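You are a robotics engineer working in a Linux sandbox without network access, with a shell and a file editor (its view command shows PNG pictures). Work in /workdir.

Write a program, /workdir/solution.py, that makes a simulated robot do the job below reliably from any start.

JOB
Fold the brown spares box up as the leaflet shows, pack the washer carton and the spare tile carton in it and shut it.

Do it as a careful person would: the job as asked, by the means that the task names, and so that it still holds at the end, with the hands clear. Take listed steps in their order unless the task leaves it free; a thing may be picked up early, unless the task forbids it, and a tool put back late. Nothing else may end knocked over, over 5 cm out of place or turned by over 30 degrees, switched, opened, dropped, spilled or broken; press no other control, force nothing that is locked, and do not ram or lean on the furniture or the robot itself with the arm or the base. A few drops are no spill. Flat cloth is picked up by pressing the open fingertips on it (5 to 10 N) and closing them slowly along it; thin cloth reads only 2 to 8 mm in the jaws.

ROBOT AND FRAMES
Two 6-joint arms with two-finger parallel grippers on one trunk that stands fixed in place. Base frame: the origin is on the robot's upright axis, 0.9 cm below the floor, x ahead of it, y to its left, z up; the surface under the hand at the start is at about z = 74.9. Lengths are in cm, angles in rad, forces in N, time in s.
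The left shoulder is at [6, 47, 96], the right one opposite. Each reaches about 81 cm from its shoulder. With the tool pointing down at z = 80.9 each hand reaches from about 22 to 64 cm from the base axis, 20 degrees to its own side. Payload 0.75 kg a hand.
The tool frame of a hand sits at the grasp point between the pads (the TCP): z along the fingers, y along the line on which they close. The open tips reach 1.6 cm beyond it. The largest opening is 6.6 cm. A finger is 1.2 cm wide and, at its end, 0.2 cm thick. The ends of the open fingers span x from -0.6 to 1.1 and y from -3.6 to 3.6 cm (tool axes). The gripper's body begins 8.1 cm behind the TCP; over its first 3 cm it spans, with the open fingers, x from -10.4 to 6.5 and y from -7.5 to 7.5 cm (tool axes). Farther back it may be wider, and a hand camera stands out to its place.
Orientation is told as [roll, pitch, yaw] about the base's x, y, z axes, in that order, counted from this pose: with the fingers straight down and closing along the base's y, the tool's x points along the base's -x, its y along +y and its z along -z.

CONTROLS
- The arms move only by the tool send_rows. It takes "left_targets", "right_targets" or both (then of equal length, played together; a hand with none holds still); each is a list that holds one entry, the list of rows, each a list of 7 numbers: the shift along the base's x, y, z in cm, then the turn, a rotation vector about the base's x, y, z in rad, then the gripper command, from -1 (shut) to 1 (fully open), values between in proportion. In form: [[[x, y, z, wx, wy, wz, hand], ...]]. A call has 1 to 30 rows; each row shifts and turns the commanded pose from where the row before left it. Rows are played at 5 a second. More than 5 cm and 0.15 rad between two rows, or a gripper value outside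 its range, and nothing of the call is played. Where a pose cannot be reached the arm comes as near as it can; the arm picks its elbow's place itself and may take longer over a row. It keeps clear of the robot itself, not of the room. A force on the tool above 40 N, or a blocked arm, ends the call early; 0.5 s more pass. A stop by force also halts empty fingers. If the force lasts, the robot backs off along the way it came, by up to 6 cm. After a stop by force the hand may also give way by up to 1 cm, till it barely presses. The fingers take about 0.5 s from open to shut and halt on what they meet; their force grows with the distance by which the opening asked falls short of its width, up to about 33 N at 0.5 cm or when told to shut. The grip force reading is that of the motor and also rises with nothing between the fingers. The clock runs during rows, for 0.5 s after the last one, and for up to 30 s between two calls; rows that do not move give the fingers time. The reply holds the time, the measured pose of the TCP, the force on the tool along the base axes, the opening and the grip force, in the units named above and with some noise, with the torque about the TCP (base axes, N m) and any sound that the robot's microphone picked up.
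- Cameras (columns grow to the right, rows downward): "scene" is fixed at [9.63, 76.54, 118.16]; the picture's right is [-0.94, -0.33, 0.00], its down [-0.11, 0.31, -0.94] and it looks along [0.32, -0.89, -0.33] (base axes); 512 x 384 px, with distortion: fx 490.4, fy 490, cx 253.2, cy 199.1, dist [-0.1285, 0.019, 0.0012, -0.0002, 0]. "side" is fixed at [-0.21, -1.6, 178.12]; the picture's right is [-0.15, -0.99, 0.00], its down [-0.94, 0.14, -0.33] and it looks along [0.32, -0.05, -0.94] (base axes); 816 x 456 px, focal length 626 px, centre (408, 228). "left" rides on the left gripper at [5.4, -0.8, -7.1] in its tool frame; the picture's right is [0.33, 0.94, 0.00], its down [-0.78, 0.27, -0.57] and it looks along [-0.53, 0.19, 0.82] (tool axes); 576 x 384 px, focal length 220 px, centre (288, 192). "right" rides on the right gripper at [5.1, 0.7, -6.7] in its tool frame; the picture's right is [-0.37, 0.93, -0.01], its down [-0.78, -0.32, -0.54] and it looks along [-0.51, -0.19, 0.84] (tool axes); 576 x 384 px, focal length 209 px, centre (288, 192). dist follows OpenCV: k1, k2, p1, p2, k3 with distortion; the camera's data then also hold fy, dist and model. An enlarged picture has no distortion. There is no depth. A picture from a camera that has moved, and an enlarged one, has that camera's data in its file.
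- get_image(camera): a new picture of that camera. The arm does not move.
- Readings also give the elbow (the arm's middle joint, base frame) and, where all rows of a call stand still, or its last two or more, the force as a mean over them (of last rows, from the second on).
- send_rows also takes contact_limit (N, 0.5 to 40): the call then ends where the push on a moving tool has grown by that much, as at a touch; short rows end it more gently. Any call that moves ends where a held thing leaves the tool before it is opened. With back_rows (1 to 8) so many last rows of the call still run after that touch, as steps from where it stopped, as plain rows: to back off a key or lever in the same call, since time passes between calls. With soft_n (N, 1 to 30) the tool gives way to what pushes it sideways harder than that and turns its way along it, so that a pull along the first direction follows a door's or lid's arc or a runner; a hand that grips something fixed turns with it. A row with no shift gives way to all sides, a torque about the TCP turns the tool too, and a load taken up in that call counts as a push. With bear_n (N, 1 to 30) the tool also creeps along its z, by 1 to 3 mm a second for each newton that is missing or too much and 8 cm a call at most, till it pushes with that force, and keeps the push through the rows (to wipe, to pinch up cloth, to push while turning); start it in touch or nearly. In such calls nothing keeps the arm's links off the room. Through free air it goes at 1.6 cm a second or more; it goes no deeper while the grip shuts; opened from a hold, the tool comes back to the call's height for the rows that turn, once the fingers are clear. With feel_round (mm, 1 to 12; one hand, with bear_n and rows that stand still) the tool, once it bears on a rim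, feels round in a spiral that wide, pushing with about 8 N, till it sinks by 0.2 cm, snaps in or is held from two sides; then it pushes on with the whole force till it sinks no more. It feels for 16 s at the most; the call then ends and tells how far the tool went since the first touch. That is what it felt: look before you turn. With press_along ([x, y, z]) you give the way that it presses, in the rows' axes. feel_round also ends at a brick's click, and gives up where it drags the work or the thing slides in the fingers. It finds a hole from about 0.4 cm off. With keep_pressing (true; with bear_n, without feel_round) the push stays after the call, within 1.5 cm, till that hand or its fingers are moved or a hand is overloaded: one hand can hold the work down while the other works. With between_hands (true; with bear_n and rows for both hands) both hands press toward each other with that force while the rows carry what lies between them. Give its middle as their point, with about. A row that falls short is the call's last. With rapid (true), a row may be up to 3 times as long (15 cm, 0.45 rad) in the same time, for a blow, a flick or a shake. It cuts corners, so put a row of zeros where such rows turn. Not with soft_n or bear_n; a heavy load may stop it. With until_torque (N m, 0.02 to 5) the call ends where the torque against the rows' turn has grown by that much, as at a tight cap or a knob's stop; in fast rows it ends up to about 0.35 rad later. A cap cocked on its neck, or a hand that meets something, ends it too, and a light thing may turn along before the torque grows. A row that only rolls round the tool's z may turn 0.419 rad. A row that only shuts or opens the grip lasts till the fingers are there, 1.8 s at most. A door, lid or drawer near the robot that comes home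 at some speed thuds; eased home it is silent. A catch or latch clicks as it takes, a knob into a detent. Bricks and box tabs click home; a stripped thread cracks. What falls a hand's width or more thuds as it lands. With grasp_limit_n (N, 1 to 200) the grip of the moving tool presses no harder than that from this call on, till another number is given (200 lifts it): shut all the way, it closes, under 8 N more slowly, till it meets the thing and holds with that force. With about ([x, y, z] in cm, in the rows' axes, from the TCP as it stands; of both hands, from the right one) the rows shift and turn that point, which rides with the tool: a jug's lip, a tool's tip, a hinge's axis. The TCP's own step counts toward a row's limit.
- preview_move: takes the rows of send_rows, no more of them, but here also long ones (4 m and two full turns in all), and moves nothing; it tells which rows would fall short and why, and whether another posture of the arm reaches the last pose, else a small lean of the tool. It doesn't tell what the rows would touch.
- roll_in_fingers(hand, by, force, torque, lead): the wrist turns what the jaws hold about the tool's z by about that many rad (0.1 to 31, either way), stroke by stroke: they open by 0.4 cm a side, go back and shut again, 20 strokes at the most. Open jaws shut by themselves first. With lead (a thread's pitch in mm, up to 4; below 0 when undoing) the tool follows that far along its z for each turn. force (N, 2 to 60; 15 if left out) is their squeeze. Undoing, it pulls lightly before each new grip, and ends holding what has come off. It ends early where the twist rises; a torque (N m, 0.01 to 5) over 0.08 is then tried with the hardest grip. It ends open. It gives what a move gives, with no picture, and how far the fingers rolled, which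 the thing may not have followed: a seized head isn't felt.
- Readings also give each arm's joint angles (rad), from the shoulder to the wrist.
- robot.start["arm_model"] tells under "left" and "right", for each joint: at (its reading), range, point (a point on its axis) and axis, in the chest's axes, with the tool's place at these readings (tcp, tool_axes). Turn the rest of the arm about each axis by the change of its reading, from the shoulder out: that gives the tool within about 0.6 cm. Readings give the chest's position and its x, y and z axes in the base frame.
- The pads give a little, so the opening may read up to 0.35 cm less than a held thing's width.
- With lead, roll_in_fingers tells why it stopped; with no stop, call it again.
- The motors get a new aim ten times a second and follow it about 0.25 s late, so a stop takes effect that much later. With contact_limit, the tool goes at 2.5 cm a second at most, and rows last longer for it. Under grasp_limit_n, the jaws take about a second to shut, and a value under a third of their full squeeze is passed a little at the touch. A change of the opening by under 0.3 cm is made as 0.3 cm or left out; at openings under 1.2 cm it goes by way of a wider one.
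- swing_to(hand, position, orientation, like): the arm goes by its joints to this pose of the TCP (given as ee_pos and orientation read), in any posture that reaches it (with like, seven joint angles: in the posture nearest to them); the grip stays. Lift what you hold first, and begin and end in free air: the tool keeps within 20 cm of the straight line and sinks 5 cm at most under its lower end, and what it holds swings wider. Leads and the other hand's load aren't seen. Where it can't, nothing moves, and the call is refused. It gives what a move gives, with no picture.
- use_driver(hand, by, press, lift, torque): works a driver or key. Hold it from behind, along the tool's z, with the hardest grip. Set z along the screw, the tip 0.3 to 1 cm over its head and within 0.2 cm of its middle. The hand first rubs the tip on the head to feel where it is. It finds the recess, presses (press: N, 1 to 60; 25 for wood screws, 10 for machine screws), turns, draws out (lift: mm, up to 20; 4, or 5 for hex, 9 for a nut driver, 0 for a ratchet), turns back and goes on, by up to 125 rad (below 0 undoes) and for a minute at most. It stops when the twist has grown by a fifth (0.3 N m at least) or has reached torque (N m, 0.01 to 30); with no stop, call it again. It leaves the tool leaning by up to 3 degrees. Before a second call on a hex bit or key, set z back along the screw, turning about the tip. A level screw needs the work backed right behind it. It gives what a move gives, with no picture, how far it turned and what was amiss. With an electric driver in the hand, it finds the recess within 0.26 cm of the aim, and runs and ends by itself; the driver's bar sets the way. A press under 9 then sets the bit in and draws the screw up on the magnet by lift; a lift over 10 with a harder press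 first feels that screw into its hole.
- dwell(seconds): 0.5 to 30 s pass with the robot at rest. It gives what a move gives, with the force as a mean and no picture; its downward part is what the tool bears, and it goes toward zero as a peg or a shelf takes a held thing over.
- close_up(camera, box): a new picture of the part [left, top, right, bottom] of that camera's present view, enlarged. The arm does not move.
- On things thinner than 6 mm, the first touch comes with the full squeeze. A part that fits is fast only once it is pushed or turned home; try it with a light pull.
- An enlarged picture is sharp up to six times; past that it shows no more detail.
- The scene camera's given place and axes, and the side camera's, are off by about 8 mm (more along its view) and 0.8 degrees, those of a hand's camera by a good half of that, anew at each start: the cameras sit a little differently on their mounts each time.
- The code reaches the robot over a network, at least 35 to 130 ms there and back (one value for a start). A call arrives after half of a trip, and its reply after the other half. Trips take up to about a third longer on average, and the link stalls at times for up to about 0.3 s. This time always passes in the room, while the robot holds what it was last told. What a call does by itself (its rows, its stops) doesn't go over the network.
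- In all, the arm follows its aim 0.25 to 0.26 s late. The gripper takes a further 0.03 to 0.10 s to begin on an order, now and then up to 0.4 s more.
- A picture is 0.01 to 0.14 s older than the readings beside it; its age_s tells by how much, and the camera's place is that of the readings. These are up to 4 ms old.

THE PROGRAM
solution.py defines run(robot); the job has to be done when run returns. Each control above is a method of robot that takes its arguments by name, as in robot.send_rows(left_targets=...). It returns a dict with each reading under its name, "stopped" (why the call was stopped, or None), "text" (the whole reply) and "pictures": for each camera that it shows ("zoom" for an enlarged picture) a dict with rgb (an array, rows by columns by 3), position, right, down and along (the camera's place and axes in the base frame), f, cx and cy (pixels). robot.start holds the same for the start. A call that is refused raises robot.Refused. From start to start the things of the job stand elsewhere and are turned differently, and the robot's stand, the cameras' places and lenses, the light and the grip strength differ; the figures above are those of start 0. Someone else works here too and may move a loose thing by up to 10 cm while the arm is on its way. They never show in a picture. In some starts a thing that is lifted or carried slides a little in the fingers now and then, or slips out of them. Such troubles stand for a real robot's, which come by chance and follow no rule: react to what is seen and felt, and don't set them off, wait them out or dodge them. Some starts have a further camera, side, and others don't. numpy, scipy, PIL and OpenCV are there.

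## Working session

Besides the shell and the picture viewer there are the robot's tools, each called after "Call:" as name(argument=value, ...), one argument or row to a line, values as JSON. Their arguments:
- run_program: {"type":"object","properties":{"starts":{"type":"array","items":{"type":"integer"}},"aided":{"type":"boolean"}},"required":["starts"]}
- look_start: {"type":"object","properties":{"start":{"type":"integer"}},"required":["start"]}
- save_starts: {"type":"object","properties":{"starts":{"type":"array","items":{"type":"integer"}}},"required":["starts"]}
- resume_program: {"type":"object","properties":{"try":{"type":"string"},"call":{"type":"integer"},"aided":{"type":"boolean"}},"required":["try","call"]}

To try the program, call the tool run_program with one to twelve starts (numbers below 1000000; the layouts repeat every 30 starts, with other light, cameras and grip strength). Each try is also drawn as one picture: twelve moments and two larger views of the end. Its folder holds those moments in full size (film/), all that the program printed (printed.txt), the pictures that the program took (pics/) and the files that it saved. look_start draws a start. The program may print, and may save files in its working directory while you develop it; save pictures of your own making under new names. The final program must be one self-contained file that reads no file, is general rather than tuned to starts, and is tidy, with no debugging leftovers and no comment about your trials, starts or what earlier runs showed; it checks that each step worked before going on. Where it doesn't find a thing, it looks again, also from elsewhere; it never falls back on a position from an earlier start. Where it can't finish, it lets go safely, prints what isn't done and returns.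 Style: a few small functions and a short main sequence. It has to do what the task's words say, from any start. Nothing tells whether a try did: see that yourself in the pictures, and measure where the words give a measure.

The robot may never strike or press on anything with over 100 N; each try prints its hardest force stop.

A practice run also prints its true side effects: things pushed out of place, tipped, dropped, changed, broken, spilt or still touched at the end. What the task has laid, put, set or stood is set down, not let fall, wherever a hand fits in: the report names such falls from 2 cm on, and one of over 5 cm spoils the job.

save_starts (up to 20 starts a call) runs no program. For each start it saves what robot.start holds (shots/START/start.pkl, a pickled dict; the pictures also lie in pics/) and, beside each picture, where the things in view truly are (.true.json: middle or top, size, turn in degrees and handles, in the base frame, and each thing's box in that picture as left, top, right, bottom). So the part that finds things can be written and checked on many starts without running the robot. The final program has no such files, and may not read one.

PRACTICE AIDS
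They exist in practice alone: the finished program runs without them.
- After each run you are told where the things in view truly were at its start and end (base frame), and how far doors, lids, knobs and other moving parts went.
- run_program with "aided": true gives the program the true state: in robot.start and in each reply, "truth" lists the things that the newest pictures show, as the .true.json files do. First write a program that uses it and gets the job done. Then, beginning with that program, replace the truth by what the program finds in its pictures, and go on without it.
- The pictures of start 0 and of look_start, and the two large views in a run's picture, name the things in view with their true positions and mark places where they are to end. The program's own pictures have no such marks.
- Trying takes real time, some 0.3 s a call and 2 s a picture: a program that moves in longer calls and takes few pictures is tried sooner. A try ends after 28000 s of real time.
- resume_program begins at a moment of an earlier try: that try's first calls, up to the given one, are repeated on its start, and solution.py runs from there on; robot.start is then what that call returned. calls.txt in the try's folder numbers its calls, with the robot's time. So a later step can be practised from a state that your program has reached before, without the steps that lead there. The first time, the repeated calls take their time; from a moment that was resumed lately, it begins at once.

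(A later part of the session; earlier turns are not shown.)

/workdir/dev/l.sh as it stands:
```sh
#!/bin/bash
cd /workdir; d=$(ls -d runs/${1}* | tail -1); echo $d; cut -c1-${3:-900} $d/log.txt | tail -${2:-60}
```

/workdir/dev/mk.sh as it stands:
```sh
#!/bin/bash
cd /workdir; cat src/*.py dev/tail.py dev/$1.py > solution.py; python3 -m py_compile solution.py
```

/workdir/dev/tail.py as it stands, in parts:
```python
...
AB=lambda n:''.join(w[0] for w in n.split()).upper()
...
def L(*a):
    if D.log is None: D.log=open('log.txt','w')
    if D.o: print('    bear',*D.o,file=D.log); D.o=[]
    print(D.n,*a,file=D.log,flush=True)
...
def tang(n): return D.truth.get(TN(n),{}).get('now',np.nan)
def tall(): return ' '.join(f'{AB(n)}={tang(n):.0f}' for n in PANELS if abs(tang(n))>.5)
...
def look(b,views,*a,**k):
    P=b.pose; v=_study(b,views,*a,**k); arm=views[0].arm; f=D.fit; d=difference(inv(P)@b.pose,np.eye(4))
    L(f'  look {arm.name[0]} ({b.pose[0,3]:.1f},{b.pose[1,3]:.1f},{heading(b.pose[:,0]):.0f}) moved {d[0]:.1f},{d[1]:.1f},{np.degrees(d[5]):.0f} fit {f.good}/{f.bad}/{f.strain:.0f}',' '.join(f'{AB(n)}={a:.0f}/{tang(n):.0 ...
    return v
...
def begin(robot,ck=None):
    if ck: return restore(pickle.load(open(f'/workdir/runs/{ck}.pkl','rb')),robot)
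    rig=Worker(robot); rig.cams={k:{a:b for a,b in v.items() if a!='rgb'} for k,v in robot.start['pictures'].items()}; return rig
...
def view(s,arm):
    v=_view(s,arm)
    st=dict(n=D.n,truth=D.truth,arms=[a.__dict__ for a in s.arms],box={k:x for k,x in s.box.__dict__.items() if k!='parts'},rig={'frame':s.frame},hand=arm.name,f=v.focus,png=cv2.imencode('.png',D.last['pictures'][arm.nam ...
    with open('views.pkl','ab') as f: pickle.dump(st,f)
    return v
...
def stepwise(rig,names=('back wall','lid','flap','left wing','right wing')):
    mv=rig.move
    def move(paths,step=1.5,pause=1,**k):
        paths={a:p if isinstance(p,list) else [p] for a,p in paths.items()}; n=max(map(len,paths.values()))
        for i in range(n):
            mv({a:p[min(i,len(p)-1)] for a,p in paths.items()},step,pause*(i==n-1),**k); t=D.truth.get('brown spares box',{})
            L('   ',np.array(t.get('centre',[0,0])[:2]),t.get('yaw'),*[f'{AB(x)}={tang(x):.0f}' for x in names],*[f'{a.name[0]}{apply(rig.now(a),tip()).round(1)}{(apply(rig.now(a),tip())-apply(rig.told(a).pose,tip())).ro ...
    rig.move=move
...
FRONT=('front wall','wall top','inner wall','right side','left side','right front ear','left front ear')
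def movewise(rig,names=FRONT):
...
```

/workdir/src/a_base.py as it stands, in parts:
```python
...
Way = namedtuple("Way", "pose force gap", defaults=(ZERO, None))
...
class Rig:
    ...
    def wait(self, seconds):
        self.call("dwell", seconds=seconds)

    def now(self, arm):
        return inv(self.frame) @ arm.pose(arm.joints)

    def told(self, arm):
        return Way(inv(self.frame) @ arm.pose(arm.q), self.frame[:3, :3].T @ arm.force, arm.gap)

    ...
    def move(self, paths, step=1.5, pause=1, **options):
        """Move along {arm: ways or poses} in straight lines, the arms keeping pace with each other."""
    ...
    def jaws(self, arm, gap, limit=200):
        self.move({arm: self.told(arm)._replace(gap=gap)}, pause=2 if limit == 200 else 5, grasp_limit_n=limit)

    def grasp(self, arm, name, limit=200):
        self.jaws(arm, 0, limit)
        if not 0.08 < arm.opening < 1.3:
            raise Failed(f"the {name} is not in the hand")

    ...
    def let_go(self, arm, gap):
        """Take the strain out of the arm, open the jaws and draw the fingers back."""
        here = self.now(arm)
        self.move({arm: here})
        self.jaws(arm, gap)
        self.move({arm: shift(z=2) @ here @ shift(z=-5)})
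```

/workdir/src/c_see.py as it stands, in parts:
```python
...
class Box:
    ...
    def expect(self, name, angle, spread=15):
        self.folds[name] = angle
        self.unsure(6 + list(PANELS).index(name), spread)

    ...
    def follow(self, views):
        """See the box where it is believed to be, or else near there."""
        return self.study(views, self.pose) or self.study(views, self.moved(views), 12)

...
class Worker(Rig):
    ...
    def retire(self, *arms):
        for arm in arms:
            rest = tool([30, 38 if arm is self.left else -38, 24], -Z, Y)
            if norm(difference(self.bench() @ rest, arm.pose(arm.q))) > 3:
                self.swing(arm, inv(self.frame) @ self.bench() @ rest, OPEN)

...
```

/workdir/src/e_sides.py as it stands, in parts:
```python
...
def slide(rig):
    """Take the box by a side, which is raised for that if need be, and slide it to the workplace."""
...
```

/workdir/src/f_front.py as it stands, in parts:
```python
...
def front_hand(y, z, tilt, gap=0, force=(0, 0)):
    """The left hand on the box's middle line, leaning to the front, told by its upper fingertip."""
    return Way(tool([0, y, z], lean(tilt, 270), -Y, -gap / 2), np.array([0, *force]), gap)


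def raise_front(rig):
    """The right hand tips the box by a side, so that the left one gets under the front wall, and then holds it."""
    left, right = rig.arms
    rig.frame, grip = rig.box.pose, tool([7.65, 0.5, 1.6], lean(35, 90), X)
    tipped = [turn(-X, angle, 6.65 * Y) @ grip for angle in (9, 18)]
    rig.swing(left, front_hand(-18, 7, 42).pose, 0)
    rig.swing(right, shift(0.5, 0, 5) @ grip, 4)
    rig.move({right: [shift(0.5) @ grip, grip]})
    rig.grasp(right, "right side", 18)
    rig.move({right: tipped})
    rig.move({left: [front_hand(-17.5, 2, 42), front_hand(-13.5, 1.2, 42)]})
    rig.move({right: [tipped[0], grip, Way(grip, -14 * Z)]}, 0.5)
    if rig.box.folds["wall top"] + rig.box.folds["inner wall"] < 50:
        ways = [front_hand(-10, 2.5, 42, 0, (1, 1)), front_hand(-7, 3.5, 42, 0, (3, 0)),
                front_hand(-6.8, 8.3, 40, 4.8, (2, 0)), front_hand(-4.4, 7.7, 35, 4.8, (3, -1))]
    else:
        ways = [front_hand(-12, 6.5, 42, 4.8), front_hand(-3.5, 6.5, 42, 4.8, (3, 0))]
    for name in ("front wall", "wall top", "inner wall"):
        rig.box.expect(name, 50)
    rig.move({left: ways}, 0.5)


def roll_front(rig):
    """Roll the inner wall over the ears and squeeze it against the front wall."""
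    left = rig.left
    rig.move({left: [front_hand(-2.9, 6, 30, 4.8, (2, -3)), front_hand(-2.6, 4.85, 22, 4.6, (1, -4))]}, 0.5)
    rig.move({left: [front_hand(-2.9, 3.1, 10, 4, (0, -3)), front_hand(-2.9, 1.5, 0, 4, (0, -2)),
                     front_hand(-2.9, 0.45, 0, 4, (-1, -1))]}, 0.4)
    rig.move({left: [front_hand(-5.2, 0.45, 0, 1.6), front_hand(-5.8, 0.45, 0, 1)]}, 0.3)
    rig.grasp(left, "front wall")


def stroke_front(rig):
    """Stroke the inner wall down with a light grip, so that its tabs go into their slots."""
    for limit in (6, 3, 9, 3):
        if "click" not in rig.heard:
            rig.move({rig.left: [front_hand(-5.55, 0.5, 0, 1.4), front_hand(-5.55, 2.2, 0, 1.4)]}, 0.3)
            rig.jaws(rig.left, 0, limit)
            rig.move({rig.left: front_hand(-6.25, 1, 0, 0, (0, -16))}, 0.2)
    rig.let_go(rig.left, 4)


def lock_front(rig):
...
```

Call:
resume_program(
  try="087_start101",
  call=514,
  aided=true,
)

```text
start 101: the program ran to its end; ended at 1454 s after 29 calls; force stops 0; side effects: spares box is still touched; spares box front is still touched; spares box roll is still touched; spares box inner is still touched; spares box right side is still touched; picture: runs/090_start101/film.png
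truly, at the start (base frame, cm): brown spares box middle [36.8, -7.2, 74.1], turned -114.0 degrees; washer carton middle [36.9, 13.8, 74.9], turned -116.0 degrees; brown spares box inside top [36.9, -7.3, 74.3], turned -114.0 degrees; spare tile carton middle [48.3, 8.0, 74.9], turned -40.0 degrees; brown spares box right back ear middle [40.9, -19.8, 74.1], turned to 0.0 degrees (shut 90.0, open 0.0); brown spares box right side middle [32.8, -16.3, 74.1], turned to -0.0 degrees (shut 90.0, open 0.0); brown spares box back wall middle [45.0, -10.8, 74.1], turned to -0.0 degrees (shut 90.0, open 0.0); brown spares box right lid wing middle [49.3, -22.4, 74.1], turned to 0.0 degrees (shut 90.0, open 0.0); brown spares box right front ear middle [24.4, -12.6, 74.1], turned to -0.0 degrees (shut 90.0, open 0.0); brown spares box lid middle [52.7, -14.1, 74.1], turned to -0.0 degrees (shut 90.0, open 0.0); brown spares box front wall middle [28.6, -3.6, 74.1], turned to -0.0 degrees (shut 90.0, open 0.0); brown spares box left front ear middle [32.3, 5.6, 74.1], turned to -0.0 degrees (shut 90.0, open 0.0); brown spares box wall top middle [26.2, -2.6, 74.1], turned to -0.0 degrees (shut 90.0, open 0.0); brown spares box left side middle [40.7, 1.9, 74.1], turned to -0.0 degrees (shut 90.0, open 0.0); brown spares box left back ear middle [48.9, -1.7, 74.1], turned to 0.0 degrees (shut 90.0, open 0.0); brown spares box inner wall middle [23.9, -1.5, 74.1], turned to -0.0 degrees (shut 90.0, open 0.0)
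truly, at the end (base frame, cm): brown spares box middle [35.8, 0.9, 74.2], turned 180.0 degrees; washer carton middle [34.4, 28.3, 74.9], turned -103.0 degrees; brown spares box inside top [35.8, 0.8, 74.3], turned 180.0 degrees; spare tile carton middle [41.8, 26.6, 74.9], turned -28.0 degrees; brown spares box right side middle [28.1, 1.0, 76.4], turned to 89.1 degrees (shut 90.0, open 0.0); brown spares box front wall middle [35.9, 8.0, 76.4], turned to 80.2 degrees (shut 90.0, open 0.0); brown spares box inner wall middle [35.9, 6.4, 78.4], turned to 117.7 degrees (shut 90.0, open 0.0); brown spares box wall top middle [35.9, 8.4, 79.0], turned to 5.6 degrees (shut 90.0, open 0.0); brown spares box right front ear middle [31.0, 7.4, 76.5], turned to 88.9 degrees (shut 90.0, open 0.0); brown spares box left front ear middle [40.7, 7.3, 76.5], turned to 88.7 degrees (shut 90.0, open 0.0); brown spares box right back ear middle [30.6, -5.5, 76.4], turned to 85.7 degrees (shut 90.0, open 0.0); brown spares box left side middle [43.5, 0.9, 76.5], turned to 88.2 degrees (shut 90.0, open 0.0); brown spares box back wall middle [35.8, -8.0, 74.2], turned to 0.0 degrees (shut 90.0, open 0.0); brown spares box left back ear middle [41.0, -5.7, 76.5], turned to 83.2 degrees (shut 90.0, open 0.0); brown spares box right lid wing middle [26.8, -16.6, 74.2], turned to 0.7 degrees (shut 90.0, open 0.0); brown spares box lid middle [35.7, -16.4, 74.2], turned to -0.0 degrees (shut 90.0, open 0.0)
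truly, parts that move: brown spares box right back ear turns from 90 (shut) to 0 (open) degrees: 0 at the start, 0 to 85.9 on the way, 85.7 at the end; brown spares box right side turns from 90 (shut) to 0 (open) degrees: -0 at the start, -0 to 90.2 on the way, 89.1 at the end; brown spares box back wall turns from 90 (shut) to 0 (open) degrees: -0 at the start, -0.1 to 13 on the way, 0 at the end; brown spares box right lid wing turns from 90 (shut) to 0 (open) degrees: 0 at the start, 0 to 0.7 on the way, 0.7 at the end; brown spares box right front ear turns from 90 (shut) to 0 (open) degrees: -0 at the start, -0 to 103.3 on the way, 88.9 at the end; brown spares box lid turns from 90 (shut) to 0 (open) degrees: -0 at the start, -0 to 4 on the way, -0 at the end; brown spares box front wall turns from 90 (shut) to 0 (open) degrees: -0 at the start, -0 to 91.2 on the way, 80.2 at the end; brown spares box left front ear turns from 90 (shut) to 0 (open) degrees: -0 at the start, -0 to 98.8 on the way, 88.7 at the end
FAILED
```

```bash
cd /workdir && dev/l.sh 090 40 170
```

```text
runs/090_start101
515   look l (35.7,1.2,180) moved -0.4,-0.3,-1 fit 102/13/1 FW=49/46 WT=53/40 IW=47/63 RS=78/78 LS=78/84 RFE=97/84 LFE=87/83 RBE=85/86 LBE=84/83
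524   look l (35.7,1.2,180) moved 0.0,-0.0,0 fit 304/52/4 FW=45/46
524 raise_front t=1399/140
531   jaws r 0 18 -> 0.22 17.5 [2.28 2.91 1.8 ] [-0.08  0.09 -0.12]
535 roll_front t=1444/180
536     [36.   0.4] 177.0 FW=74 WT=39 IW=63 RS=89 LS=82 RFE=88 LFE=86 l[ 0.2 -5.   4.3][ 0.2 -0.1 -0.5][ 2. -5.  2.]
537     [36.   0.5] 177.0 FW=78 WT=43 IW=71 RS=89 LS=85 RFE=89 LFE=88 l[ 0.1 -4.7  3.5][ 0.1  0.  -0.4][ 2. -3.  2.]
538     [36.   0.5] 177.0 FW=83 WT=50 IW=83 RS=89 LS=89 RFE=89 LFE=89 l[ 0.1 -4.7  2.5][ 0.1  0.1 -0.3][ 3. -3.  3.]
539     [36.   0.5] 177.0 FW=81 WT=48 IW=84 RS=89 LS=89 RFE=89 LFE=89 l[ 0.2 -4.7  1.3][ 0.2  0.2 -0.2][ 2. -3.  2.]
540     [36.1  0.5] 177.0 FW=78 WT=46 IW=78 RS=89 LS=88 RFE=89 LFE=88 l[ 0.2 -4.9  0.3][ 0.2  0.  -0.1][ 3. -3.  2.]
541     [35.9  0.8] 179.0 FW=80 WT=6 IW=117 RS=89 LS=88 RFE=89 LFE=89 l[ 0.5 -5.2  0.3][ 0.5  0.8 -0.2][-2. 10. -4.]
542     [35.8  0.9] 179.0 FW=80 WT=6 IW=117 RS=89 LS=88 RFE=89 LFE=89 l[ 0.6 -5.3  0.3][ 0.6  1.  -0.2][-4. 11. -4.]
543     [35.8  0.9] 180.0 FW=80 WT=6 IW=118 RS=89 LS=88 RFE=89 LFE=89 l[ 0.6 -5.3  0.3][ 0.6  1.  -0.2][-5. 11. -5.]
543   jaws l 0 200 -> 3.25 30.4 [-4.66 10.68 -4.8 ] [ 0.58  1.02 -0.18]
543 grasp:277 < roll_front:1149 < g:1508 < go:1573 < run:1541 Failed('the front wall is not in the hand')
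543 END FW=80 WT=6 IW=118 RS=89 LS=88 RFE=89 LFE=89 RBE=86 LBE=83 RW=1 t=1454/199
```

```bash
cd /workdir && cat > dev/g32.py <<'E'
def go(robot):
    rig=begin(robot,'087_start101/ck_514'); left=rig.left
    rig.box.follow([rig.view(left)]); mv=rig.move
    for ways in ([(-2.9,6,30,4.8,(2,-1)),(-2.9,4.85,22,4.4,(2,-2)),(-3.2,3.1,10,3.6,(1.5,-2)),(-3.6,1.5,0,3.2,(1.5,-2))],
                 [(-2.9,6,30,4.8,(2,-3)),(-2.6,4.85,22,4.4,(2,-4)),(-2.8,3.1,10,3.8,(1.5,-3)),(-2.8,1.5,0,3.8,(1.5,-2))],
                 [(-2.9,6,30,4.8,(2,-3)),(-2.6,4.85,22,4.4,(2,-4)),(-2.8,3.1,10,3.8,(3,-3)),(-2.8,2.3,5,3.8,(3,-2))]):
        rig.move=mv; rig.look(left); slide(rig); keep=dict(rig.box.folds)
        raise_front(rig); stepwise(rig,FRONT); rig.move({left:rig.told(left)})
        with suppress(Failed): rig.move({left:[front_hand(*w) for w in ways]},0.4)
        rig.move=mv; rig.let_go(left,6); rig.retire(left); rig.let_go(rig.right,3); L(tall())
E
dev/mk.sh g32
```

```text
(no output)
```

Call:
resume_program(
  try="087_start101",
  call=514,
  aided=true,
)

```text
start 101: the program ran to its end; ended at 1689 s after 105 calls; force stops 0; side effects: none; picture: runs/091_start101/film.png
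truly, at the start (base frame, cm): brown spares box middle [36.8, -7.2, 74.1], turned -114.0 degrees; washer carton middle [36.9, 13.8, 74.9], turned -116.0 degrees; brown spares box inside top [36.9, -7.3, 74.3], turned -114.0 degrees; spare tile carton middle [48.3, 8.0, 74.9], turned -40.0 degrees; brown spares box right back ear middle [40.9, -19.8, 74.1], turned to 0.0 degrees (shut 90.0, open 0.0); brown spares box right side middle [32.8, -16.3, 74.1], turned to -0.0 degrees (shut 90.0, open 0.0); brown spares box back wall middle [45.0, -10.8, 74.1], turned to -0.0 degrees (shut 90.0, open 0.0); brown spares box right lid wing middle [49.3, -22.4, 74.1], turned to 0.0 degrees (shut 90.0, open 0.0); brown spares box right front ear middle [24.4, -12.6, 74.1], turned to -0.0 degrees (shut 90.0, open 0.0); brown spares box lid middle [52.7, -14.1, 74.1], turned to -0.0 degrees (shut 90.0, open 0.0); brown spares box front wall middle [28.6, -3.6, 74.1], turned to -0.0 degrees (shut 90.0, open 0.0); brown spares box left front ear middle [32.3, 5.6, 74.1], turned to -0.0 degrees (shut 90.0, open 0.0); brown spares box wall top middle [26.2, -2.6, 74.1], turned to -0.0 degrees (shut 90.0, open 0.0); brown spares box left side middle [40.7, 1.9, 74.1], turned to -0.0 degrees (shut 90.0, open 0.0); brown spares box left back ear middle [48.9, -1.7, 74.1], turned to 0.0 degrees (shut 90.0, open 0.0); brown spares box inner wall middle [23.9, -1.5, 74.1], turned to -0.0 degrees (shut 90.0, open 0.0)
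truly, at the end (base frame, cm): brown spares box middle [35.9, -0.2, 74.2], turned 177.0 degrees; washer carton middle [34.4, 28.3, 74.9], turned -103.0 degrees; brown spares box inside top [35.9, -0.3, 74.3], turned 177.0 degrees; spare tile carton middle [41.8, 26.6, 74.9], turned -28.0 degrees; brown spares box right back ear middle [30.0, -6.3, 76.9], turned to 85.7 degrees (shut 90.0, open 0.0); brown spares box right side middle [27.8, 0.3, 76.4], turned to 78.4 degrees (shut 90.0, open 0.0); brown spares box right front ear middle [31.0, 6.8, 76.9], turned to 83.9 degrees (shut 90.0, open 0.0); brown spares box back wall middle [35.4, -9.1, 74.2], turned to -0.1 degrees (shut 90.0, open 0.0); brown spares box inner wall middle [36.3, 7.3, 79.3], turned to 63.1 degrees (shut 90.0, open 0.0); brown spares box left back ear middle [41.0, -7.1, 76.7], turned to 83.1 degrees (shut 90.0, open 0.0); brown spares box front wall middle [36.4, 7.9, 75.9], turned to 51.4 degrees (shut 90.0, open 0.0); brown spares box wall top middle [36.4, 9.3, 78.0], turned to 39.7 degrees (shut 90.0, open 0.0); brown spares box right lid wing middle [26.1, -17.2, 74.2], turned to 0.7 degrees (shut 90.0, open 0.0); brown spares box left side middle [43.8, -0.6, 76.4], turned to 83.1 degrees (shut 90.0, open 0.0); brown spares box left front ear middle [41.4, 6.2, 76.7], turned to 82.8 degrees (shut 90.0, open 0.0); brown spares box lid middle [35.0, -17.5, 74.2], turned to 0.0 degrees (shut 90.0, open 0.0)
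truly, parts that move: brown spares box right back ear turns from 90 (shut) to 0 (open) degrees: 0 at the start, 0 to 85.7 on the way, 85.7 at the end; brown spares box right side turns from 90 (shut) to 0 (open) degrees: -0 at the start, -0 to 89.8 on the way, 78.4 at the end; brown spares box back wall turns from 90 (shut) to 0 (open) degrees: -0 at the start, -0.2 to 13.2 on the way, -0.1 at the end; brown spares box right lid wing turns from 90 (shut) to 0 (open) degrees: 0 at the start, 0 to 0.7 on the way, 0.7 at the end; brown spares box right front ear turns from 90 (shut) to 0 (open) degrees: -0 at the start, -0 to 90 on the way, 83.9 at the end; brown spares box lid turns from 90 (shut) to 0 (open) degrees: -0 at the start, -0 to 4 on the way, 0 at the end; brown spares box front wall turns from 90 (shut) to 0 (open) degrees: -0 at the start, -0 to 90.5 on the way, 51.4 at the end; brown spares box left front ear turns from 90 (shut) to 0 (open) degrees: -0 at the start, -0 to 94.4 on the way, 82.8 at the end
```

```bash
cd /workdir && dev/l.sh 091 40 170
```

```text
runs/091_start101
515   look l (35.7,1.2,180) moved -0.4,-0.3,-1 fit 102/13/2 FW=48/46 WT=53/40 IW=48/63 RS=78/78 LS=78/84 RFE=97/84 LFE=87/83 RBE=85/86 LBE=84/83
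524   look l (35.7,1.2,180) moved 0.1,-0.0,0 fit 305/57/4 FW=45/46
524 raise_front t=1399/16
531   jaws r 0 18 -> 0.22 18.3 [1.29 1.81 1.  ] [-0.21  0.02 -0.12]
536     [36.1  0.2] 176.0 FW=88 WT=39 IW=63 RS=89 LS=82 RFE=90 LFE=91 l[-0.4 -4.4  6.3][-0.4  0.9  1.4][ 2. -4. 14.]
537     [36.1  0.2] 176.0 FW=82 WT=39 IW=63 RS=89 LS=82 RFE=89 LFE=88 l[-0.5 -4.5  5.8][-0.5  0.5  1. ][ 2. -5. 10.]
538     [36.1  0.2] 176.0 FW=90 WT=39 IW=63 RS=89 LS=82 RFE=90 LFE=94 l[-0.4 -3.9  5.5][-0.4  1.   1.5][ 2. -4. 17.]
539     [36.1  0.2] 176.0 FW=87 WT=48 IW=82 RS=89 LS=84 RFE=89 LFE=89 l[-0.1 -4.6  2.9][-0.1  0.4  0.1][ 0. -2.  3.]
540     [36.1  0.2] 176.0 FW=88 WT=50 IW=97 RS=89 LS=86 RFE=90 LFE=89 l[ 0.1 -4.6  1.8][0.1 0.6 0.3][ 1. -1.  4.]
548 FW=51 WT=40 IW=63 RS=78 LS=83 RFE=84 LFE=83 RBE=86 LBE=83 RW=1
559   look l (36.0,0.6,177) moved -0.3,0.6,-2 fit 301/51/1 FW=51/51 IW=51/63
559 raise_front t=1506/103
566   jaws r 0 18 -> 0.22 17.0 [1.35 1.26 0.9 ] [-0.02  0.04 -0.18]
571     [36.1  0.2] 177.0 FW=85 WT=40 IW=63 RS=90 LS=81 RFE=89 LFE=88 l[ 0.2 -5.   5. ][0.2 0.3 0.1][ 3. -4.  3.]
572     [36.1  0.2] 177.0 FW=79 WT=40 IW=63 RS=90 LS=81 RFE=89 LFE=87 l[ 0.2 -5.1  4.4][ 0.2 -0.1 -0.4][ 3. -5.  1.]
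573     [36.1  0.2] 177.0 FW=85 WT=40 IW=67 RS=90 LS=83 RFE=89 LFE=92 l[ 0.1 -4.7  3.7][ 0.1 -0.  -0.4][ 3. -4.  3.]
574     [36.1  0.2] 177.0 FW=90 WT=47 IW=82 RS=89 LS=85 RFE=90 LFE=92 l[ 0.  -4.7  2.6][ 0.  -0.1 -0.1][ 4. -6.  4.]
575     [36.1  0.2] 177.0 FW=88 WT=50 IW=88 RS=89 LS=85 RFE=89 LFE=89 l[-0.2 -4.7  1.4][-0.2 -0.  -0.1][ 3. -5.  4.]
583 FW=51 WT=40 IW=63 RS=78 LS=83 RFE=84 LFE=83 RBE=86 LBE=83 RW=1
595   look l (35.8,0.5,177) moved 0.1,0.1,-0 fit 323/39/1 
595 raise_front t=1618/196
602   jaws r 0 18 -> 0.22 18.7 [1.18 0.46 0.2 ] [ 0.03 -0.23 -0.18]
607     [35.9 -0.1] 177.0 FW=78 WT=40 IW=63 RS=89 LS=81 RFE=89 LFE=87 l[ 0.1 -5.2  4.9][0.1 0.1 0. ][ 3. -5.  2.]
608     [35.9 -0.1] 177.0 FW=73 WT=40 IW=63 RS=90 LS=81 RFE=88 LFE=86 l[ 0.2 -5.1  4.4][ 0.2 -0.1 -0.4][ 3. -3.  1.]
609     [35.9 -0.1] 177.0 FW=81 WT=42 IW=69 RS=89 LS=84 RFE=89 LFE=91 l[ 0.2 -4.7  3.7][ 0.2 -0.1 -0.3][ 2. -4.  3.]
610     [35.9 -0.1] 177.0 FW=87 WT=50 IW=79 RS=89 LS=85 RFE=89 LFE=89 l[ 0.2 -4.5  2.7][ 0.2  0.1 -0.1][ 2. -5.  3.]
611     [35.9 -0.1] 177.0 FW=87 WT=50 IW=84 RS=89 LS=85 RFE=89 LFE=89 l[ 0.2 -4.5  2.2][0.2 0.2 0.1][ 2. -5.  4.]
619 FW=51 WT=40 IW=63 RS=78 LS=83 RFE=84 LFE=83 RBE=86 LBE=83 RW=1
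619 END FW=51 WT=40 IW=63 RS=78 LS=83 RFE=84 LFE=83 RBE=86 LBE=83 RW=1 t=1689/259
```

```bash
cd /workdir && python3 - <<'E'
s=open('src/f_front.py').read()
a=s.index('    if rig.box.folds["wall top"] + rig.box.folds["inner wall"] < 50:'); b=s.index('def stroke_front')
new='''

def roll_front(rig):
    """Bring the front wall up, roll the inner wall over the ears and squeeze the two together."""
    if rig.box.folds["wall top"] + rig.box.folds["inner wall"] < 50:
        up = [(-10, 2.5, 42, 0, (1, 1)), (-7, 3.5, 42, 0, (3, 0)), (-6.8, 8.3, 40, 4.8, (2, 0)), (-4.4, 7.7, 35, 4.8, (3, -1))]
        over = [(-2.9, 6, 30, 4.8, (2, -3)), (-2.6, 4.85, 22, 4.6, (1, -4))]
        down = [(-2.9, 3.1, 10, 4, (0, -3)), (-2.9, 1.5, 0, 4, (0, -2)), (-2.9, 0.45, 0, 4, (-1, -1))]
    else:  # a wall that has sprung open stands like a hook
        up = [(-12, 6.5, 42, 6.4), (-4.2, 6.5, 42, 6.4), (-3.5, 6.5, 42, 4.8, (3, 0))]
        over = [(-2.9, 6, 30, 4.8, (2, -2)), (-2.8, 4.85, 22, 4.4, (2, -2))]
        down = [(-3.2, 3.1, 10, 3.6, (2, -2)), (-3.6, 1.5, 0, 3.2, (2, -2)), (-3.6, 0.45, 0, 3.2, (1, -1))]
    for name in ("front wall", "wall top", "inner wall"):
        rig.box.expect(name, 50)
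    for ways, step in ((up, 0.5), (over, 0.5), (down, 0.4), ([(-5.2, 0.45, 0, 1.6), (-5.8, 0.45, 0, 1)], 0.3)):
        rig.move({rig.left: [front_hand(*way) for way in ways]}, step)
    rig.grasp(rig.left, "front wall")


'''
s=s[:a]+new+s[b:]
open('src/f_front.py','w').write(s)
E
cat > dev/g32.py <<'E'
def go(robot):
    rig=begin(robot,'087_start101/ck_514'); left=rig.left
    rig.box.follow([rig.view(left)]); rig.look(left)
    raise_front(rig); movewise(rig,FRONT)
    roll_front(rig); stroke_front(rig)
E
dev/mk.sh g32
```

```text
(no output)
```

Call:
resume_program(
  try="087_start101",
  call=514,
  aided=true,
)

```text
start 101: the program ran to its end; ended at 1491 s after 43 calls; force stops 0; side effects: spares box right side is still touched; picture: runs/092_start101/film.png
truly, at the start (base frame, cm): brown spares box middle [36.8, -7.2, 74.1], turned -114.0 degrees; washer carton middle [36.9, 13.8, 74.9], turned -116.0 degrees; brown spares box inside top [36.9, -7.3, 74.3], turned -114.0 degrees; spare tile carton middle [48.3, 8.0, 74.9], turned -40.0 degrees; brown spares box right back ear middle [40.9, -19.8, 74.1], turned to 0.0 degrees (shut 90.0, open 0.0); brown spares box right side middle [32.8, -16.3, 74.1], turned to -0.0 degrees (shut 90.0, open 0.0); brown spares box back wall middle [45.0, -10.8, 74.1], turned to -0.0 degrees (shut 90.0, open 0.0); brown spares box right lid wing middle [49.3, -22.4, 74.1], turned to 0.0 degrees (shut 90.0, open 0.0); brown spares box right front ear middle [24.4, -12.6, 74.1], turned to -0.0 degrees (shut 90.0, open 0.0); brown spares box lid middle [52.7, -14.1, 74.1], turned to -0.0 degrees (shut 90.0, open 0.0); brown spares box front wall middle [28.6, -3.6, 74.1], turned to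 -0.0 degrees (shut 90.0, open 0.0); brown spares box left front ear middle [32.3, 5.6, 74.1], turned to -0.0 degrees (shut 90.0, open 0.0); brown spares box wall top middle [26.2, -2.6, 74.1], turned to -0.0 degrees (shut 90.0, open 0.0); brown spares box left side middle [40.7, 1.9, 74.1], turned to -0.0 degrees (shut 90.0, open 0.0); brown spares box left back ear middle [48.9, -1.7, 74.1], turned to 0.0 degrees (shut 90.0, open 0.0); brown spares box inner wall middle [23.9, -1.5, 74.1], turned to -0.0 degrees (shut 90.0, open 0.0)
truly, at the end (base frame, cm): brown spares box middle [35.8, 1.0, 74.2], turned 180.0 degrees; washer carton middle [34.4, 28.3, 74.9], turned -103.0 degrees; brown spares box inside top [35.8, 0.8, 74.3], turned 180.0 degrees; spare tile carton middle [41.8, 26.6, 74.9], turned -28.0 degrees; brown spares box right side middle [28.1, 1.0, 76.4], turned to 89.1 degrees (shut 90.0, open 0.0); brown spares box inner wall middle [35.8, 8.3, 79.1], turned to 69.6 degrees (shut 90.0, open 0.0); brown spares box right back ear middle [30.6, -5.5, 76.4], turned to 85.7 degrees (shut 90.0, open 0.0); brown spares box wall top middle [35.8, 10.4, 78.1], turned to 39.9 degrees (shut 90.0, open 0.0); brown spares box right front ear middle [30.9, 7.5, 76.5], turned to 86.6 degrees (shut 90.0, open 0.0); brown spares box front wall middle [35.8, 9.1, 76.0], turned to 51.9 degrees (shut 90.0, open 0.0); brown spares box left front ear middle [40.9, 7.7, 76.7], turned to 82.8 degrees (shut 90.0, open 0.0); brown spares box back wall middle [35.7, -7.9, 74.2], turned to -0.0 degrees (shut 90.0, open 0.0); brown spares box left side middle [43.7, 1.0, 76.4], turned to 83.7 degrees (shut 90.0, open 0.0); brown spares box left back ear middle [41.1, -5.6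, 76.7], turned to 83.1 degrees (shut 90.0, open 0.0); brown spares box right lid wing middle [26.8, -16.6, 74.2], turned to 0.7 degrees (shut 90.0, open 0.0); brown spares box lid middle [35.7, -16.3, 74.2], turned to 0.1 degrees (shut 90.0, open 0.0)
truly, parts that move: brown spares box right back ear turns from 90 (shut) to 0 (open) degrees: 0 at the start, 0 to 85.7 on the way, 85.7 at the end; brown spares box right side turns from 90 (shut) to 0 (open) degrees: -0 at the start, -0 to 92 on the way, 89.1 at the end; brown spares box back wall turns from 90 (shut) to 0 (open) degrees: -0 at the start, -0.5 to 12.7 on the way, -0 at the end; brown spares box right lid wing turns from 90 (shut) to 0 (open) degrees: 0 at the start, 0 to 0.7 on the way, 0.7 at the end; brown spares box right front ear turns from 90 (shut) to 0 (open) degrees: -0 at the start, -0 to 89.9 on the way, 86.6 at the end; brown spares box lid turns from 90 (shut) to 0 (open) degrees: -0 at the start, -0 to 3.7 on the way, 0.1 at the end; brown spares box front wall turns from 90 (shut) to 0 (open) degrees: -0 at the start, -0 to 90.5 on the way, 51.9 at the end; brown spares box left front ear turns from 90 (shut) to 0 (open) degrees: -0 at the start, -0 to 90 on the way, 82.8 at the end
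```

```bash
cd /workdir && dev/l.sh 092 40 170
```

```text
runs/092_start101
515   look l (35.7,1.2,180) moved -0.4,-0.3,-1 fit 101/14/4 FW=50/46 WT=51/40 IW=50/63 RS=78/78 LS=78/84 RFE=97/84 LFE=87/83 RBE=85/86 LBE=84/83
524   look l (35.7,1.2,180) moved 0.0,-0.0,0 fit 302/59/6 FW=45/46
524 raise_front t=1399/18
531   jaws r 0 18 -> 0.22 17.7 [2.09 2.51 1.6 ] [-0.05  0.02 -0.15]
534 roll_front t=1438/48
535     [35.9  0.8 74.2] 179.0 FW=80 WT=40 IW=63 RS=90 LS=82 RFE=89 LFE=88 l[-0.1 -5.2  4.7][-0.1  0.  -0.2][ 2. -5.  0.] 4.84
536     [35.9  0.8 74.1] 179.0 FW=83 WT=40 IW=65 RS=90 LS=82 RFE=89 LFE=89 l[-0.1 -4.8  3.9][-0.1  0.  -0.2][ 2. -5.  2.] 4.56
537   !! stopped stopped in row 9 (left hand): the held thing left the tool; the commanded pose is now the measured one
538     [36.   0.7 74.1] 178.0 FW=88 WT=51 IW=97 RS=90 LS=86 RFE=90 LFE=89 l[-0.5 -4.9  1.1][-0.5  0.3  0.7][-1. -1.  3.] 3.07
539     [36.   0.8 74.1] 179.0 FW=90 WT=62 IW=117 RS=89 LS=88 RFE=90 LFE=90 l[-0.5 -6.   1.1][-0.5  0.3  0.6][-3.  4. -2.] 0.87
540     [36.   0.8 74.2] 179.0 FW=90 WT=62 IW=117 RS=89 LS=88 RFE=90 LFE=90 l[-0.5 -6.   1.1][-0.5  0.3  0.6][-4.  4.  0.] 0.87
540   jaws l 0 200 -> 0.87 8.6 [-3.52  4.18  0.3 ] [-0.45  0.28  0.61]
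541     [36.   0.9 74.7] -180.0 FW=89 WT=60 IW=110 RS=92 LS=88 RFE=90 LFE=90 l[-0.2 -5.9  2.4][-0.2  0.3  0.2][-1.  1. -5.] 1.43
542     [36.   0.8 74.8] 179.0 FW=90 WT=62 IW=118 RS=92 LS=88 RFE=90 LFE=90 l[-0.4 -6.1  2.4][-0.4  0.2  0.2][-0.  0. -6.] 0.87
542   jaws l 0 6 -> 0.87 6.5 [-0.1  0.4 -5.8] [-0.36  0.17  0.22]
543     [35.8  1.  74.2] -180.0 FW=90 WT=62 IW=117 RS=90 LS=88 RFE=90 LFE=90 l[-0.2 -6.2  1.4][-0.2  0.   0.4][-1.  3. 12.] 0.9
544     [35.9  0.9 74.8] 180.0 FW=89 WT=60 IW=110 RS=92 LS=88 RFE=90 LFE=90 l[-0.3 -5.9  2.5][-0.3  0.3  0.3][ 0.  1. -5.] 1.43
545     [35.9  0.9 74.8] 180.0 FW=89 WT=60 IW=110 RS=92 LS=88 RFE=90 LFE=90 l[-0.3 -5.9  2.5][-0.3  0.3  0.3][-1.  2. -6.] 1.43
545   jaws l 0 3 -> 1.43 2.1 [-0.51  1.9  -5.7 ] [-0.26  0.32  0.33]
546   !! stopped stopped in row 6 (left hand): the held thing left the tool; the commanded pose is now the measured one
547     [35.8  1.2 74.2] -179.0 FW=90 WT=65 IW=115 RS=90 LS=88 RFE=90 LFE=90 l[ 0.2 -6.4  0.9][ 0.2 -0.1 -0.1][-1.  2. 14.] 0.87
548     [35.9  0.9 74.8] 180.0 FW=90 WT=61 IW=110 RS=92 LS=88 RFE=90 LFE=90 l[-0.2 -5.9  2.3][-0.2  0.3  0.1][-1.  1. -5.] 1.43
549     [36.   0.8 74.8] 179.0 FW=90 WT=62 IW=117 RS=92 LS=88 RFE=90 LFE=90 l[-0.3 -6.1  2.3][-0.3  0.2  0.1][-1.  1. -5.] 0.84
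549   jaws l 0 9 -> 0.84 17.9 [-0.7  0.8 -5.1] [-0.29  0.19  0.11]
550     [35.8  1.  74.2] -180.0 FW=90 WT=62 IW=117 RS=91 LS=88 RFE=90 LFE=90 l[-0.2 -6.2  1.6][-0.2  0.   0.6][-1. -0. 19.] 0.84
551     [36.   0.9 74.8] 180.0 FW=90 WT=61 IW=110 RS=92 LS=88 RFE=90 LFE=90 l[-0.3 -6.   2.2][-0.3  0.3  0. ][ 0. -0. -4.] 1.4
552     [36.   0.9 74.8] 180.0 FW=90 WT=61 IW=110 RS=92 LS=88 RFE=90 LFE=90 l[-0.3 -5.9  2.3][-0.3  0.3  0.1][0. 1. 0.] 1.4
552   jaws l 0 3 -> 1.4 2.2 [0.39 1.4  0.1 ] [-0.28  0.31  0.07]
553   !! stopped stopped in row 7 (left hand): the held thing left the tool; the commanded pose is now the measured one
554     [35.7  1.1 74.2] -179.0 FW=90 WT=65 IW=115 RS=90 LS=88 RFE=90 LFE=90 l[ 0.1 -6.4  0.8][ 0.1 -0.2 -0.2][-2.  2. 14.] 0.84
555     [35.7  1.1 74.2] -180.0 FW=90 WT=65 IW=115 RS=90 LS=88 RFE=90 LFE=90 l[ 0.  -6.3  0.8][-0.1  0.1  0. ][-2.  4. -4.] 0.84
556     [35.7  1.1 74.2] -180.0 FW=88 WT=57 IW=98 RS=89 LS=88 RFE=89 LFE=89 l[ 0.  -6.2  1.1][-0.1  0.2  0.3][ 0.  2. -1.] 4.06
557     [35.8  1.  74.2] 180.0 FW=52 WT=40 IW=70 RS=89 LS=84 RFE=87 LFE=83 l[-0.2 -5.9  8.3][-0.3  0.6  0.5][-1. -1. -2.] 4.06
557 END FW=52 WT=40 IW=70 RS=89 LS=84 RFE=87 LFE=83 RBE=86 LBE=83 RW=1 t=1491/135
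```

```bash
cd /workdir && cat > dev/g32.py <<'E'
def go(robot):
    rig=begin(robot,'087_start101/ck_514'); left=rig.left
    rig.box.follow([rig.view(left)]); rig.look(left)
    raise_front(rig); movewise(rig,FRONT)
    def mv(ways,step=0.5): rig.move({left:[front_hand(*w) for w in ways]},step)
    mv([(-12, 6.5, 42, 6.4), (-4.2, 6.5, 42, 6.4), (-3.5, 6.5, 42, 4.8, (3, 0))])
    for f,t in ((10,1),(10,20),(22,1),(22,20)):
        mv([(-5,6,42,2.8,(3,0)),(-5,4.6,42,2.4,(3,-f))]); rig.wait(t); L('held',f,t,tall())
        mv([(-5,5.5,42,2.8),(-4.5,7,42,5.6)])
    mv([(-3.5, 6.5, 42, 4.8, (3, 0)),(-2.9, 6, 30, 4.8, (2, -2)), (-2.8, 4.85, 22, 4.4, (2, -2))])
    mv([(-3.0, 3.1, 10, 3.6, (2, -2)), (-3.2, 1.5, 0, 3.6, (2, -2)), (-3.2, 0.45, 0, 3.6, (1, -1))],0.4)
    mv([(-5.2, 0.45, 0, 1.6), (-5.8, 0.45, 0, 1)],0.3); rig.jaws(left,0)
    rig.move({left: Way(rig.now(left), -15 * Z)}, pause=3)
    rig.let_go(left,4)
E
dev/mk.sh g32
```

```text
(no output)
```

Call:
resume_program(
  try="087_start101",
  call=514,
  aided=true,
)

```text
start 101: the program ran to its end; ended at 1511 s after 36 calls; force stops 1, the hardest at 40 N; side effects: spares box front is still touched; spares box roll is still touched; spares box inner is still touched; spares box right side is still touched; picture: runs/093_start101/film.png
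truly, at the start (base frame, cm): brown spares box middle [36.8, -7.2, 74.1], turned -114.0 degrees; washer carton middle [36.9, 13.8, 74.9], turned -116.0 degrees; brown spares box inside top [36.9, -7.3, 74.3], turned -114.0 degrees; spare tile carton middle [48.3, 8.0, 74.9], turned -40.0 degrees; brown spares box right back ear middle [40.9, -19.8, 74.1], turned to 0.0 degrees (shut 90.0, open 0.0); brown spares box right side middle [32.8, -16.3, 74.1], turned to -0.0 degrees (shut 90.0, open 0.0); brown spares box back wall middle [45.0, -10.8, 74.1], turned to -0.0 degrees (shut 90.0, open 0.0); brown spares box right lid wing middle [49.3, -22.4, 74.1], turned to 0.0 degrees (shut 90.0, open 0.0); brown spares box right front ear middle [24.4, -12.6, 74.1], turned to -0.0 degrees (shut 90.0, open 0.0); brown spares box lid middle [52.7, -14.1, 74.1], turned to -0.0 degrees (shut 90.0, open 0.0); brown spares box front wall middle [28.6, -3.6, 74.1], turned to -0.0 degrees (shut 90.0, open 0.0); brown spares box left front ear middle [32.3, 5.6, 74.1], turned to -0.0 degrees (shut 90.0, open 0.0); brown spares box wall top middle [26.2, -2.6, 74.1], turned to -0.0 degrees (shut 90.0, open 0.0); brown spares box left side middle [40.7, 1.9, 74.1], turned to -0.0 degrees (shut 90.0, open 0.0); brown spares box left back ear middle [48.9, -1.7, 74.1], turned to 0.0 degrees (shut 90.0, open 0.0); brown spares box inner wall middle [23.9, -1.5, 74.1], turned to -0.0 degrees (shut 90.0, open 0.0)
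truly, at the end (base frame, cm): brown spares box middle [36.4, 0.2, 74.1], turned 176.0 degrees; washer carton middle [34.4, 28.3, 74.9], turned -103.0 degrees; brown spares box inside top [36.4, 0.0, 74.3], turned 176.0 degrees; spare tile carton middle [41.8, 26.6, 74.9], turned -28.0 degrees; brown spares box right side middle [28.7, 0.7, 76.4], turned to 89.0 degrees (shut 90.0, open 0.0); brown spares box inner wall middle [36.6, 4.1, 78.8], turned to 59.2 degrees (shut 90.0, open 0.0); brown spares box wall top middle [36.8, 6.5, 78.9], turned to 39.3 degrees (shut 90.0, open 0.0); brown spares box front wall middle [36.8, 6.8, 76.4], turned to 90.9 degrees (shut 90.0, open 0.0); brown spares box right back ear middle [30.8, -6.0, 76.4], turned to 85.7 degrees (shut 90.0, open 0.0); brown spares box left front ear middle [41.9, 5.9, 76.7], turned to 94.4 degrees (shut 90.0, open 0.0); brown spares box right front ear middle [31.9, 6.3, 76.5], turned to 100.0 degrees (shut 90.0, open 0.0); brown spares box left side middle [44.3, -0.3, 76.4], turned to 82.7 degrees (shut 90.0, open 0.0); brown spares box back wall middle [35.8, -8.7, 74.1], turned to 0.0 degrees (shut 90.0, open 0.0); brown spares box left back ear middle [41.4, -6.8, 76.7], turned to 83.1 degrees (shut 90.0, open 0.0); brown spares box right lid wing middle [26.3, -16.8, 74.2], turned to 0.9 degrees (shut 90.0, open 0.0); brown spares box lid middle [35.2, -17.1, 74.2], turned to 0.0 degrees (shut 90.0, open 0.0)
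truly, parts that move: brown spares box right back ear turns from 90 (shut) to 0 (open) degrees: 0 at the start, 0 to 85.7 on the way, 85.7 at the end; brown spares box right side turns from 90 (shut) to 0 (open) degrees: -0 at the start, -0 to 91.8 on the way, 89 at the end; brown spares box back wall turns from 90 (shut) to 0 (open) degrees: -0 at the start, -0.1 to 12.4 on the way, 0 at the end; brown spares box right lid wing turns from 90 (shut) to 0 (open) degrees: 0 at the start, 0 to 1 on the way, 0.9 at the end; brown spares box right front ear turns from 90 (shut) to 0 (open) degrees: -0 at the start, -0 to 108 on the way, 100 at the end; brown spares box lid turns from 90 (shut) to 0 (open) degrees: -0 at the start, -0 to 3.6 on the way, 0 at the end; brown spares box front wall turns from 90 (shut) to 0 (open) degrees: -0 at the start, -0 to 91.4 on the way, 90.9 at the end; brown spares box left front ear turns from 90 (shut) to 0 (open) degrees: -0 at the start, -0 to 97.8 on the way, 94.4 at the end
FAILED
```

```bash
cd /workdir && dev/l.sh 09 40 150
```

```text
runs/093_start101
515   look l (35.7,1.2,180) moved -0.4,-0.3,-1 fit 102/13/2 FW=48/46 WT=53/40 IW=48/63 RS=78/78 LS=78/84 RFE=97/84 LFE=87/83 RBE=85/86 LBE=84/83
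524   look l (35.7,1.2,180) moved 0.0,-0.0,0 fit 304/57/3 FW=45/46
524 raise_front t=1399/15
531   jaws r 0 18 -> 0.22 18.3 [1.59 2.51 1.6 ] [-0.07  0.01 -0.11]
535   !! stopped stopped in row 27 (left hand): the held thing left the tool; the commanded pose is now the measured one
536     [36.   0.7 74.5] 178.0 FW=85 WT=32 IW=63 RS=92 LS=82 RFE=90 LFE=89 l[-0.2 -4.9  5. ][-0.2  0.4  0.1][ 2. -4. -0.] 4.68
537     [36.   0.6 74.2] 178.0 FW=88 WT=39 IW=75 RS=90 LS=82 RFE=90 LFE=91 l[ 0.1 -5.6  4. ][0.1 0.3 0.2][ 1. -4.  8.] 2.36
538 held 10 1 FW=88 WT=40 IW=75 RS=90 LS=83 RFE=90 LFE=91 RBE=86 LBE=83 RW=1
539     [36.1  0.7 74.2] 179.0 FW=63 WT=40 IW=63 RS=89 LS=83 RFE=88 LFE=84 l[-0.1 -6.2  5.5][-0.1  0.4  0.4][-3.  3. -3.] 5.58
540     [36.2  0.5 74.1] 177.0 FW=91 WT=40 IW=59 RS=89 LS=82 RFE=107 LFE=97 l[-0.5 -5.1  5.7][-0.5  0.8  1.9][  6. -14.  25.] 2.33
541 held 10 20 FW=91 WT=40 IW=58 RS=89 LS=82 RFE=108 LFE=98 RBE=86 LBE=83 RW=1
542     [36.2  0.4 74.1] 177.0 FW=60 WT=40 IW=58 RS=89 LS=82 RFE=88 LFE=83 l[-0.6 -6.3  5.9][-0.6  0.3  0.8][-3.  1.  1.] 5.61
543     [36.2  0.5 74.2] 178.0 FW=91 WT=43 IW=58 RS=89 LS=82 RFE=102 LFE=96 l[-0.5 -5.1  5.8][-0.5  0.8  2. ][ 2. -8. 30.] 2.26
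544 held 22 1 FW=91 WT=44 IW=58 RS=89 LS=82 RFE=102 LFE=96 RBE=86 LBE=83 RW=1
545     [36.2  0.5 74.1] 178.0 FW=60 WT=40 IW=58 RS=89 LS=82 RFE=87 LFE=84 l[-0.6 -6.3  6. ][-0.6  0.3  0.8][-3.  0. -2.] 5.64
546     [36.2  0.5 74.2] 178.0 FW=91 WT=60 IW=58 RS=89 LS=86 RFE=90 LFE=95 l[-0.5 -4.9  5.8][-0.5  1.   2. ][ 2. -3. 28.] 2.2
547 held 22 20 FW=91 WT=65 IW=58 RS=89 LS=86 RFE=90 LFE=94 RBE=86 LBE=83 RW=1
548     [36.2  0.5 74.1] 178.0 FW=62 WT=40 IW=58 RS=89 LS=84 RFE=88 LFE=85 l[-0.4 -6.3  6. ][-0.4  0.3  0.9][-3.  2. -1.] 5.58
549     [36.2  0.5 74.2] 178.0 FW=91 WT=39 IW=58 RS=89 LS=83 RFE=90 LFE=94 l[-0.5 -4.   5.6][-0.5  0.8  1.5][ 6. -9. 13.] 4.5
550   !! stopped stopped in row 12 (left hand): the force on the tool passed its limit at 40 N (the readings are from after the
550     [36.4  0.2 74.1] 176.0 FW=91 WT=39 IW=59 RS=89 LS=83 RFE=100 LFE=94 l[-0.8 -3.9  4.7][0. 0. 0.][ 0. -2.  5.] 3.63
550 play:244 < move:263 < move:1563 < mv:1572 < go:1578 < run:1540 Failed('stopped in row 12 (left hand): the force on the tool passed its limit at 40
550 END FW=91 WT=39 IW=59 RS=89 LS=83 RFE=100 LFE=94 RBE=86 LBE=83 RW=1 t=1511/132
```

```bash
cd /workdir && cat > dev/g31.py <<'E'
def go(robot):
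    rig=begin(robot,'087_start101/ck_fold_ears'); left=rig.left
    rig.frame=rig.box.pose
    raise_front(rig)
    def mv(ways,step=0.5): rig.move({left:[front_hand(*w) for w in ways]},step)
    def st(s): L(s,*[f'{AB(x)}={tang(x):.1f}' for x in FRONT])
    mv([(-10, 2.5, 42, 0, (1, 1)), (-7, 3.5, 42, 0, (3, 0)), (-6.8, 8.3, 40, 4.8, (2, 0)), (-4.4, 7.7, 35, 4.8, (3, -1))]); st('up')
    for t in (0,5,15,30):
        mv([(-2.9, 6, 30, 4.8, (2, -3)), (-2.6, 4.85, 22, 4.6, (1, -4))]); st('over')
        mv([(-2.9, 3.1, 10, 4, (0, -3))],0.4); st('3.1')
        mv([(-2.9, 1.8, 0, 4, (0, -2))],0.4); st('1.8')
        if t: rig.wait(t); st(f'waited {t}')
        mv([(-2.9, 3.1, 10, 4),(-2.6, 4.85, 22, 4.6),(-2.9, 6, 30, 4.8),(-3.4, 7.7, 45, 6.4)]); st('rest')
E
dev/mk.sh g31
```

```text
(no output)
```

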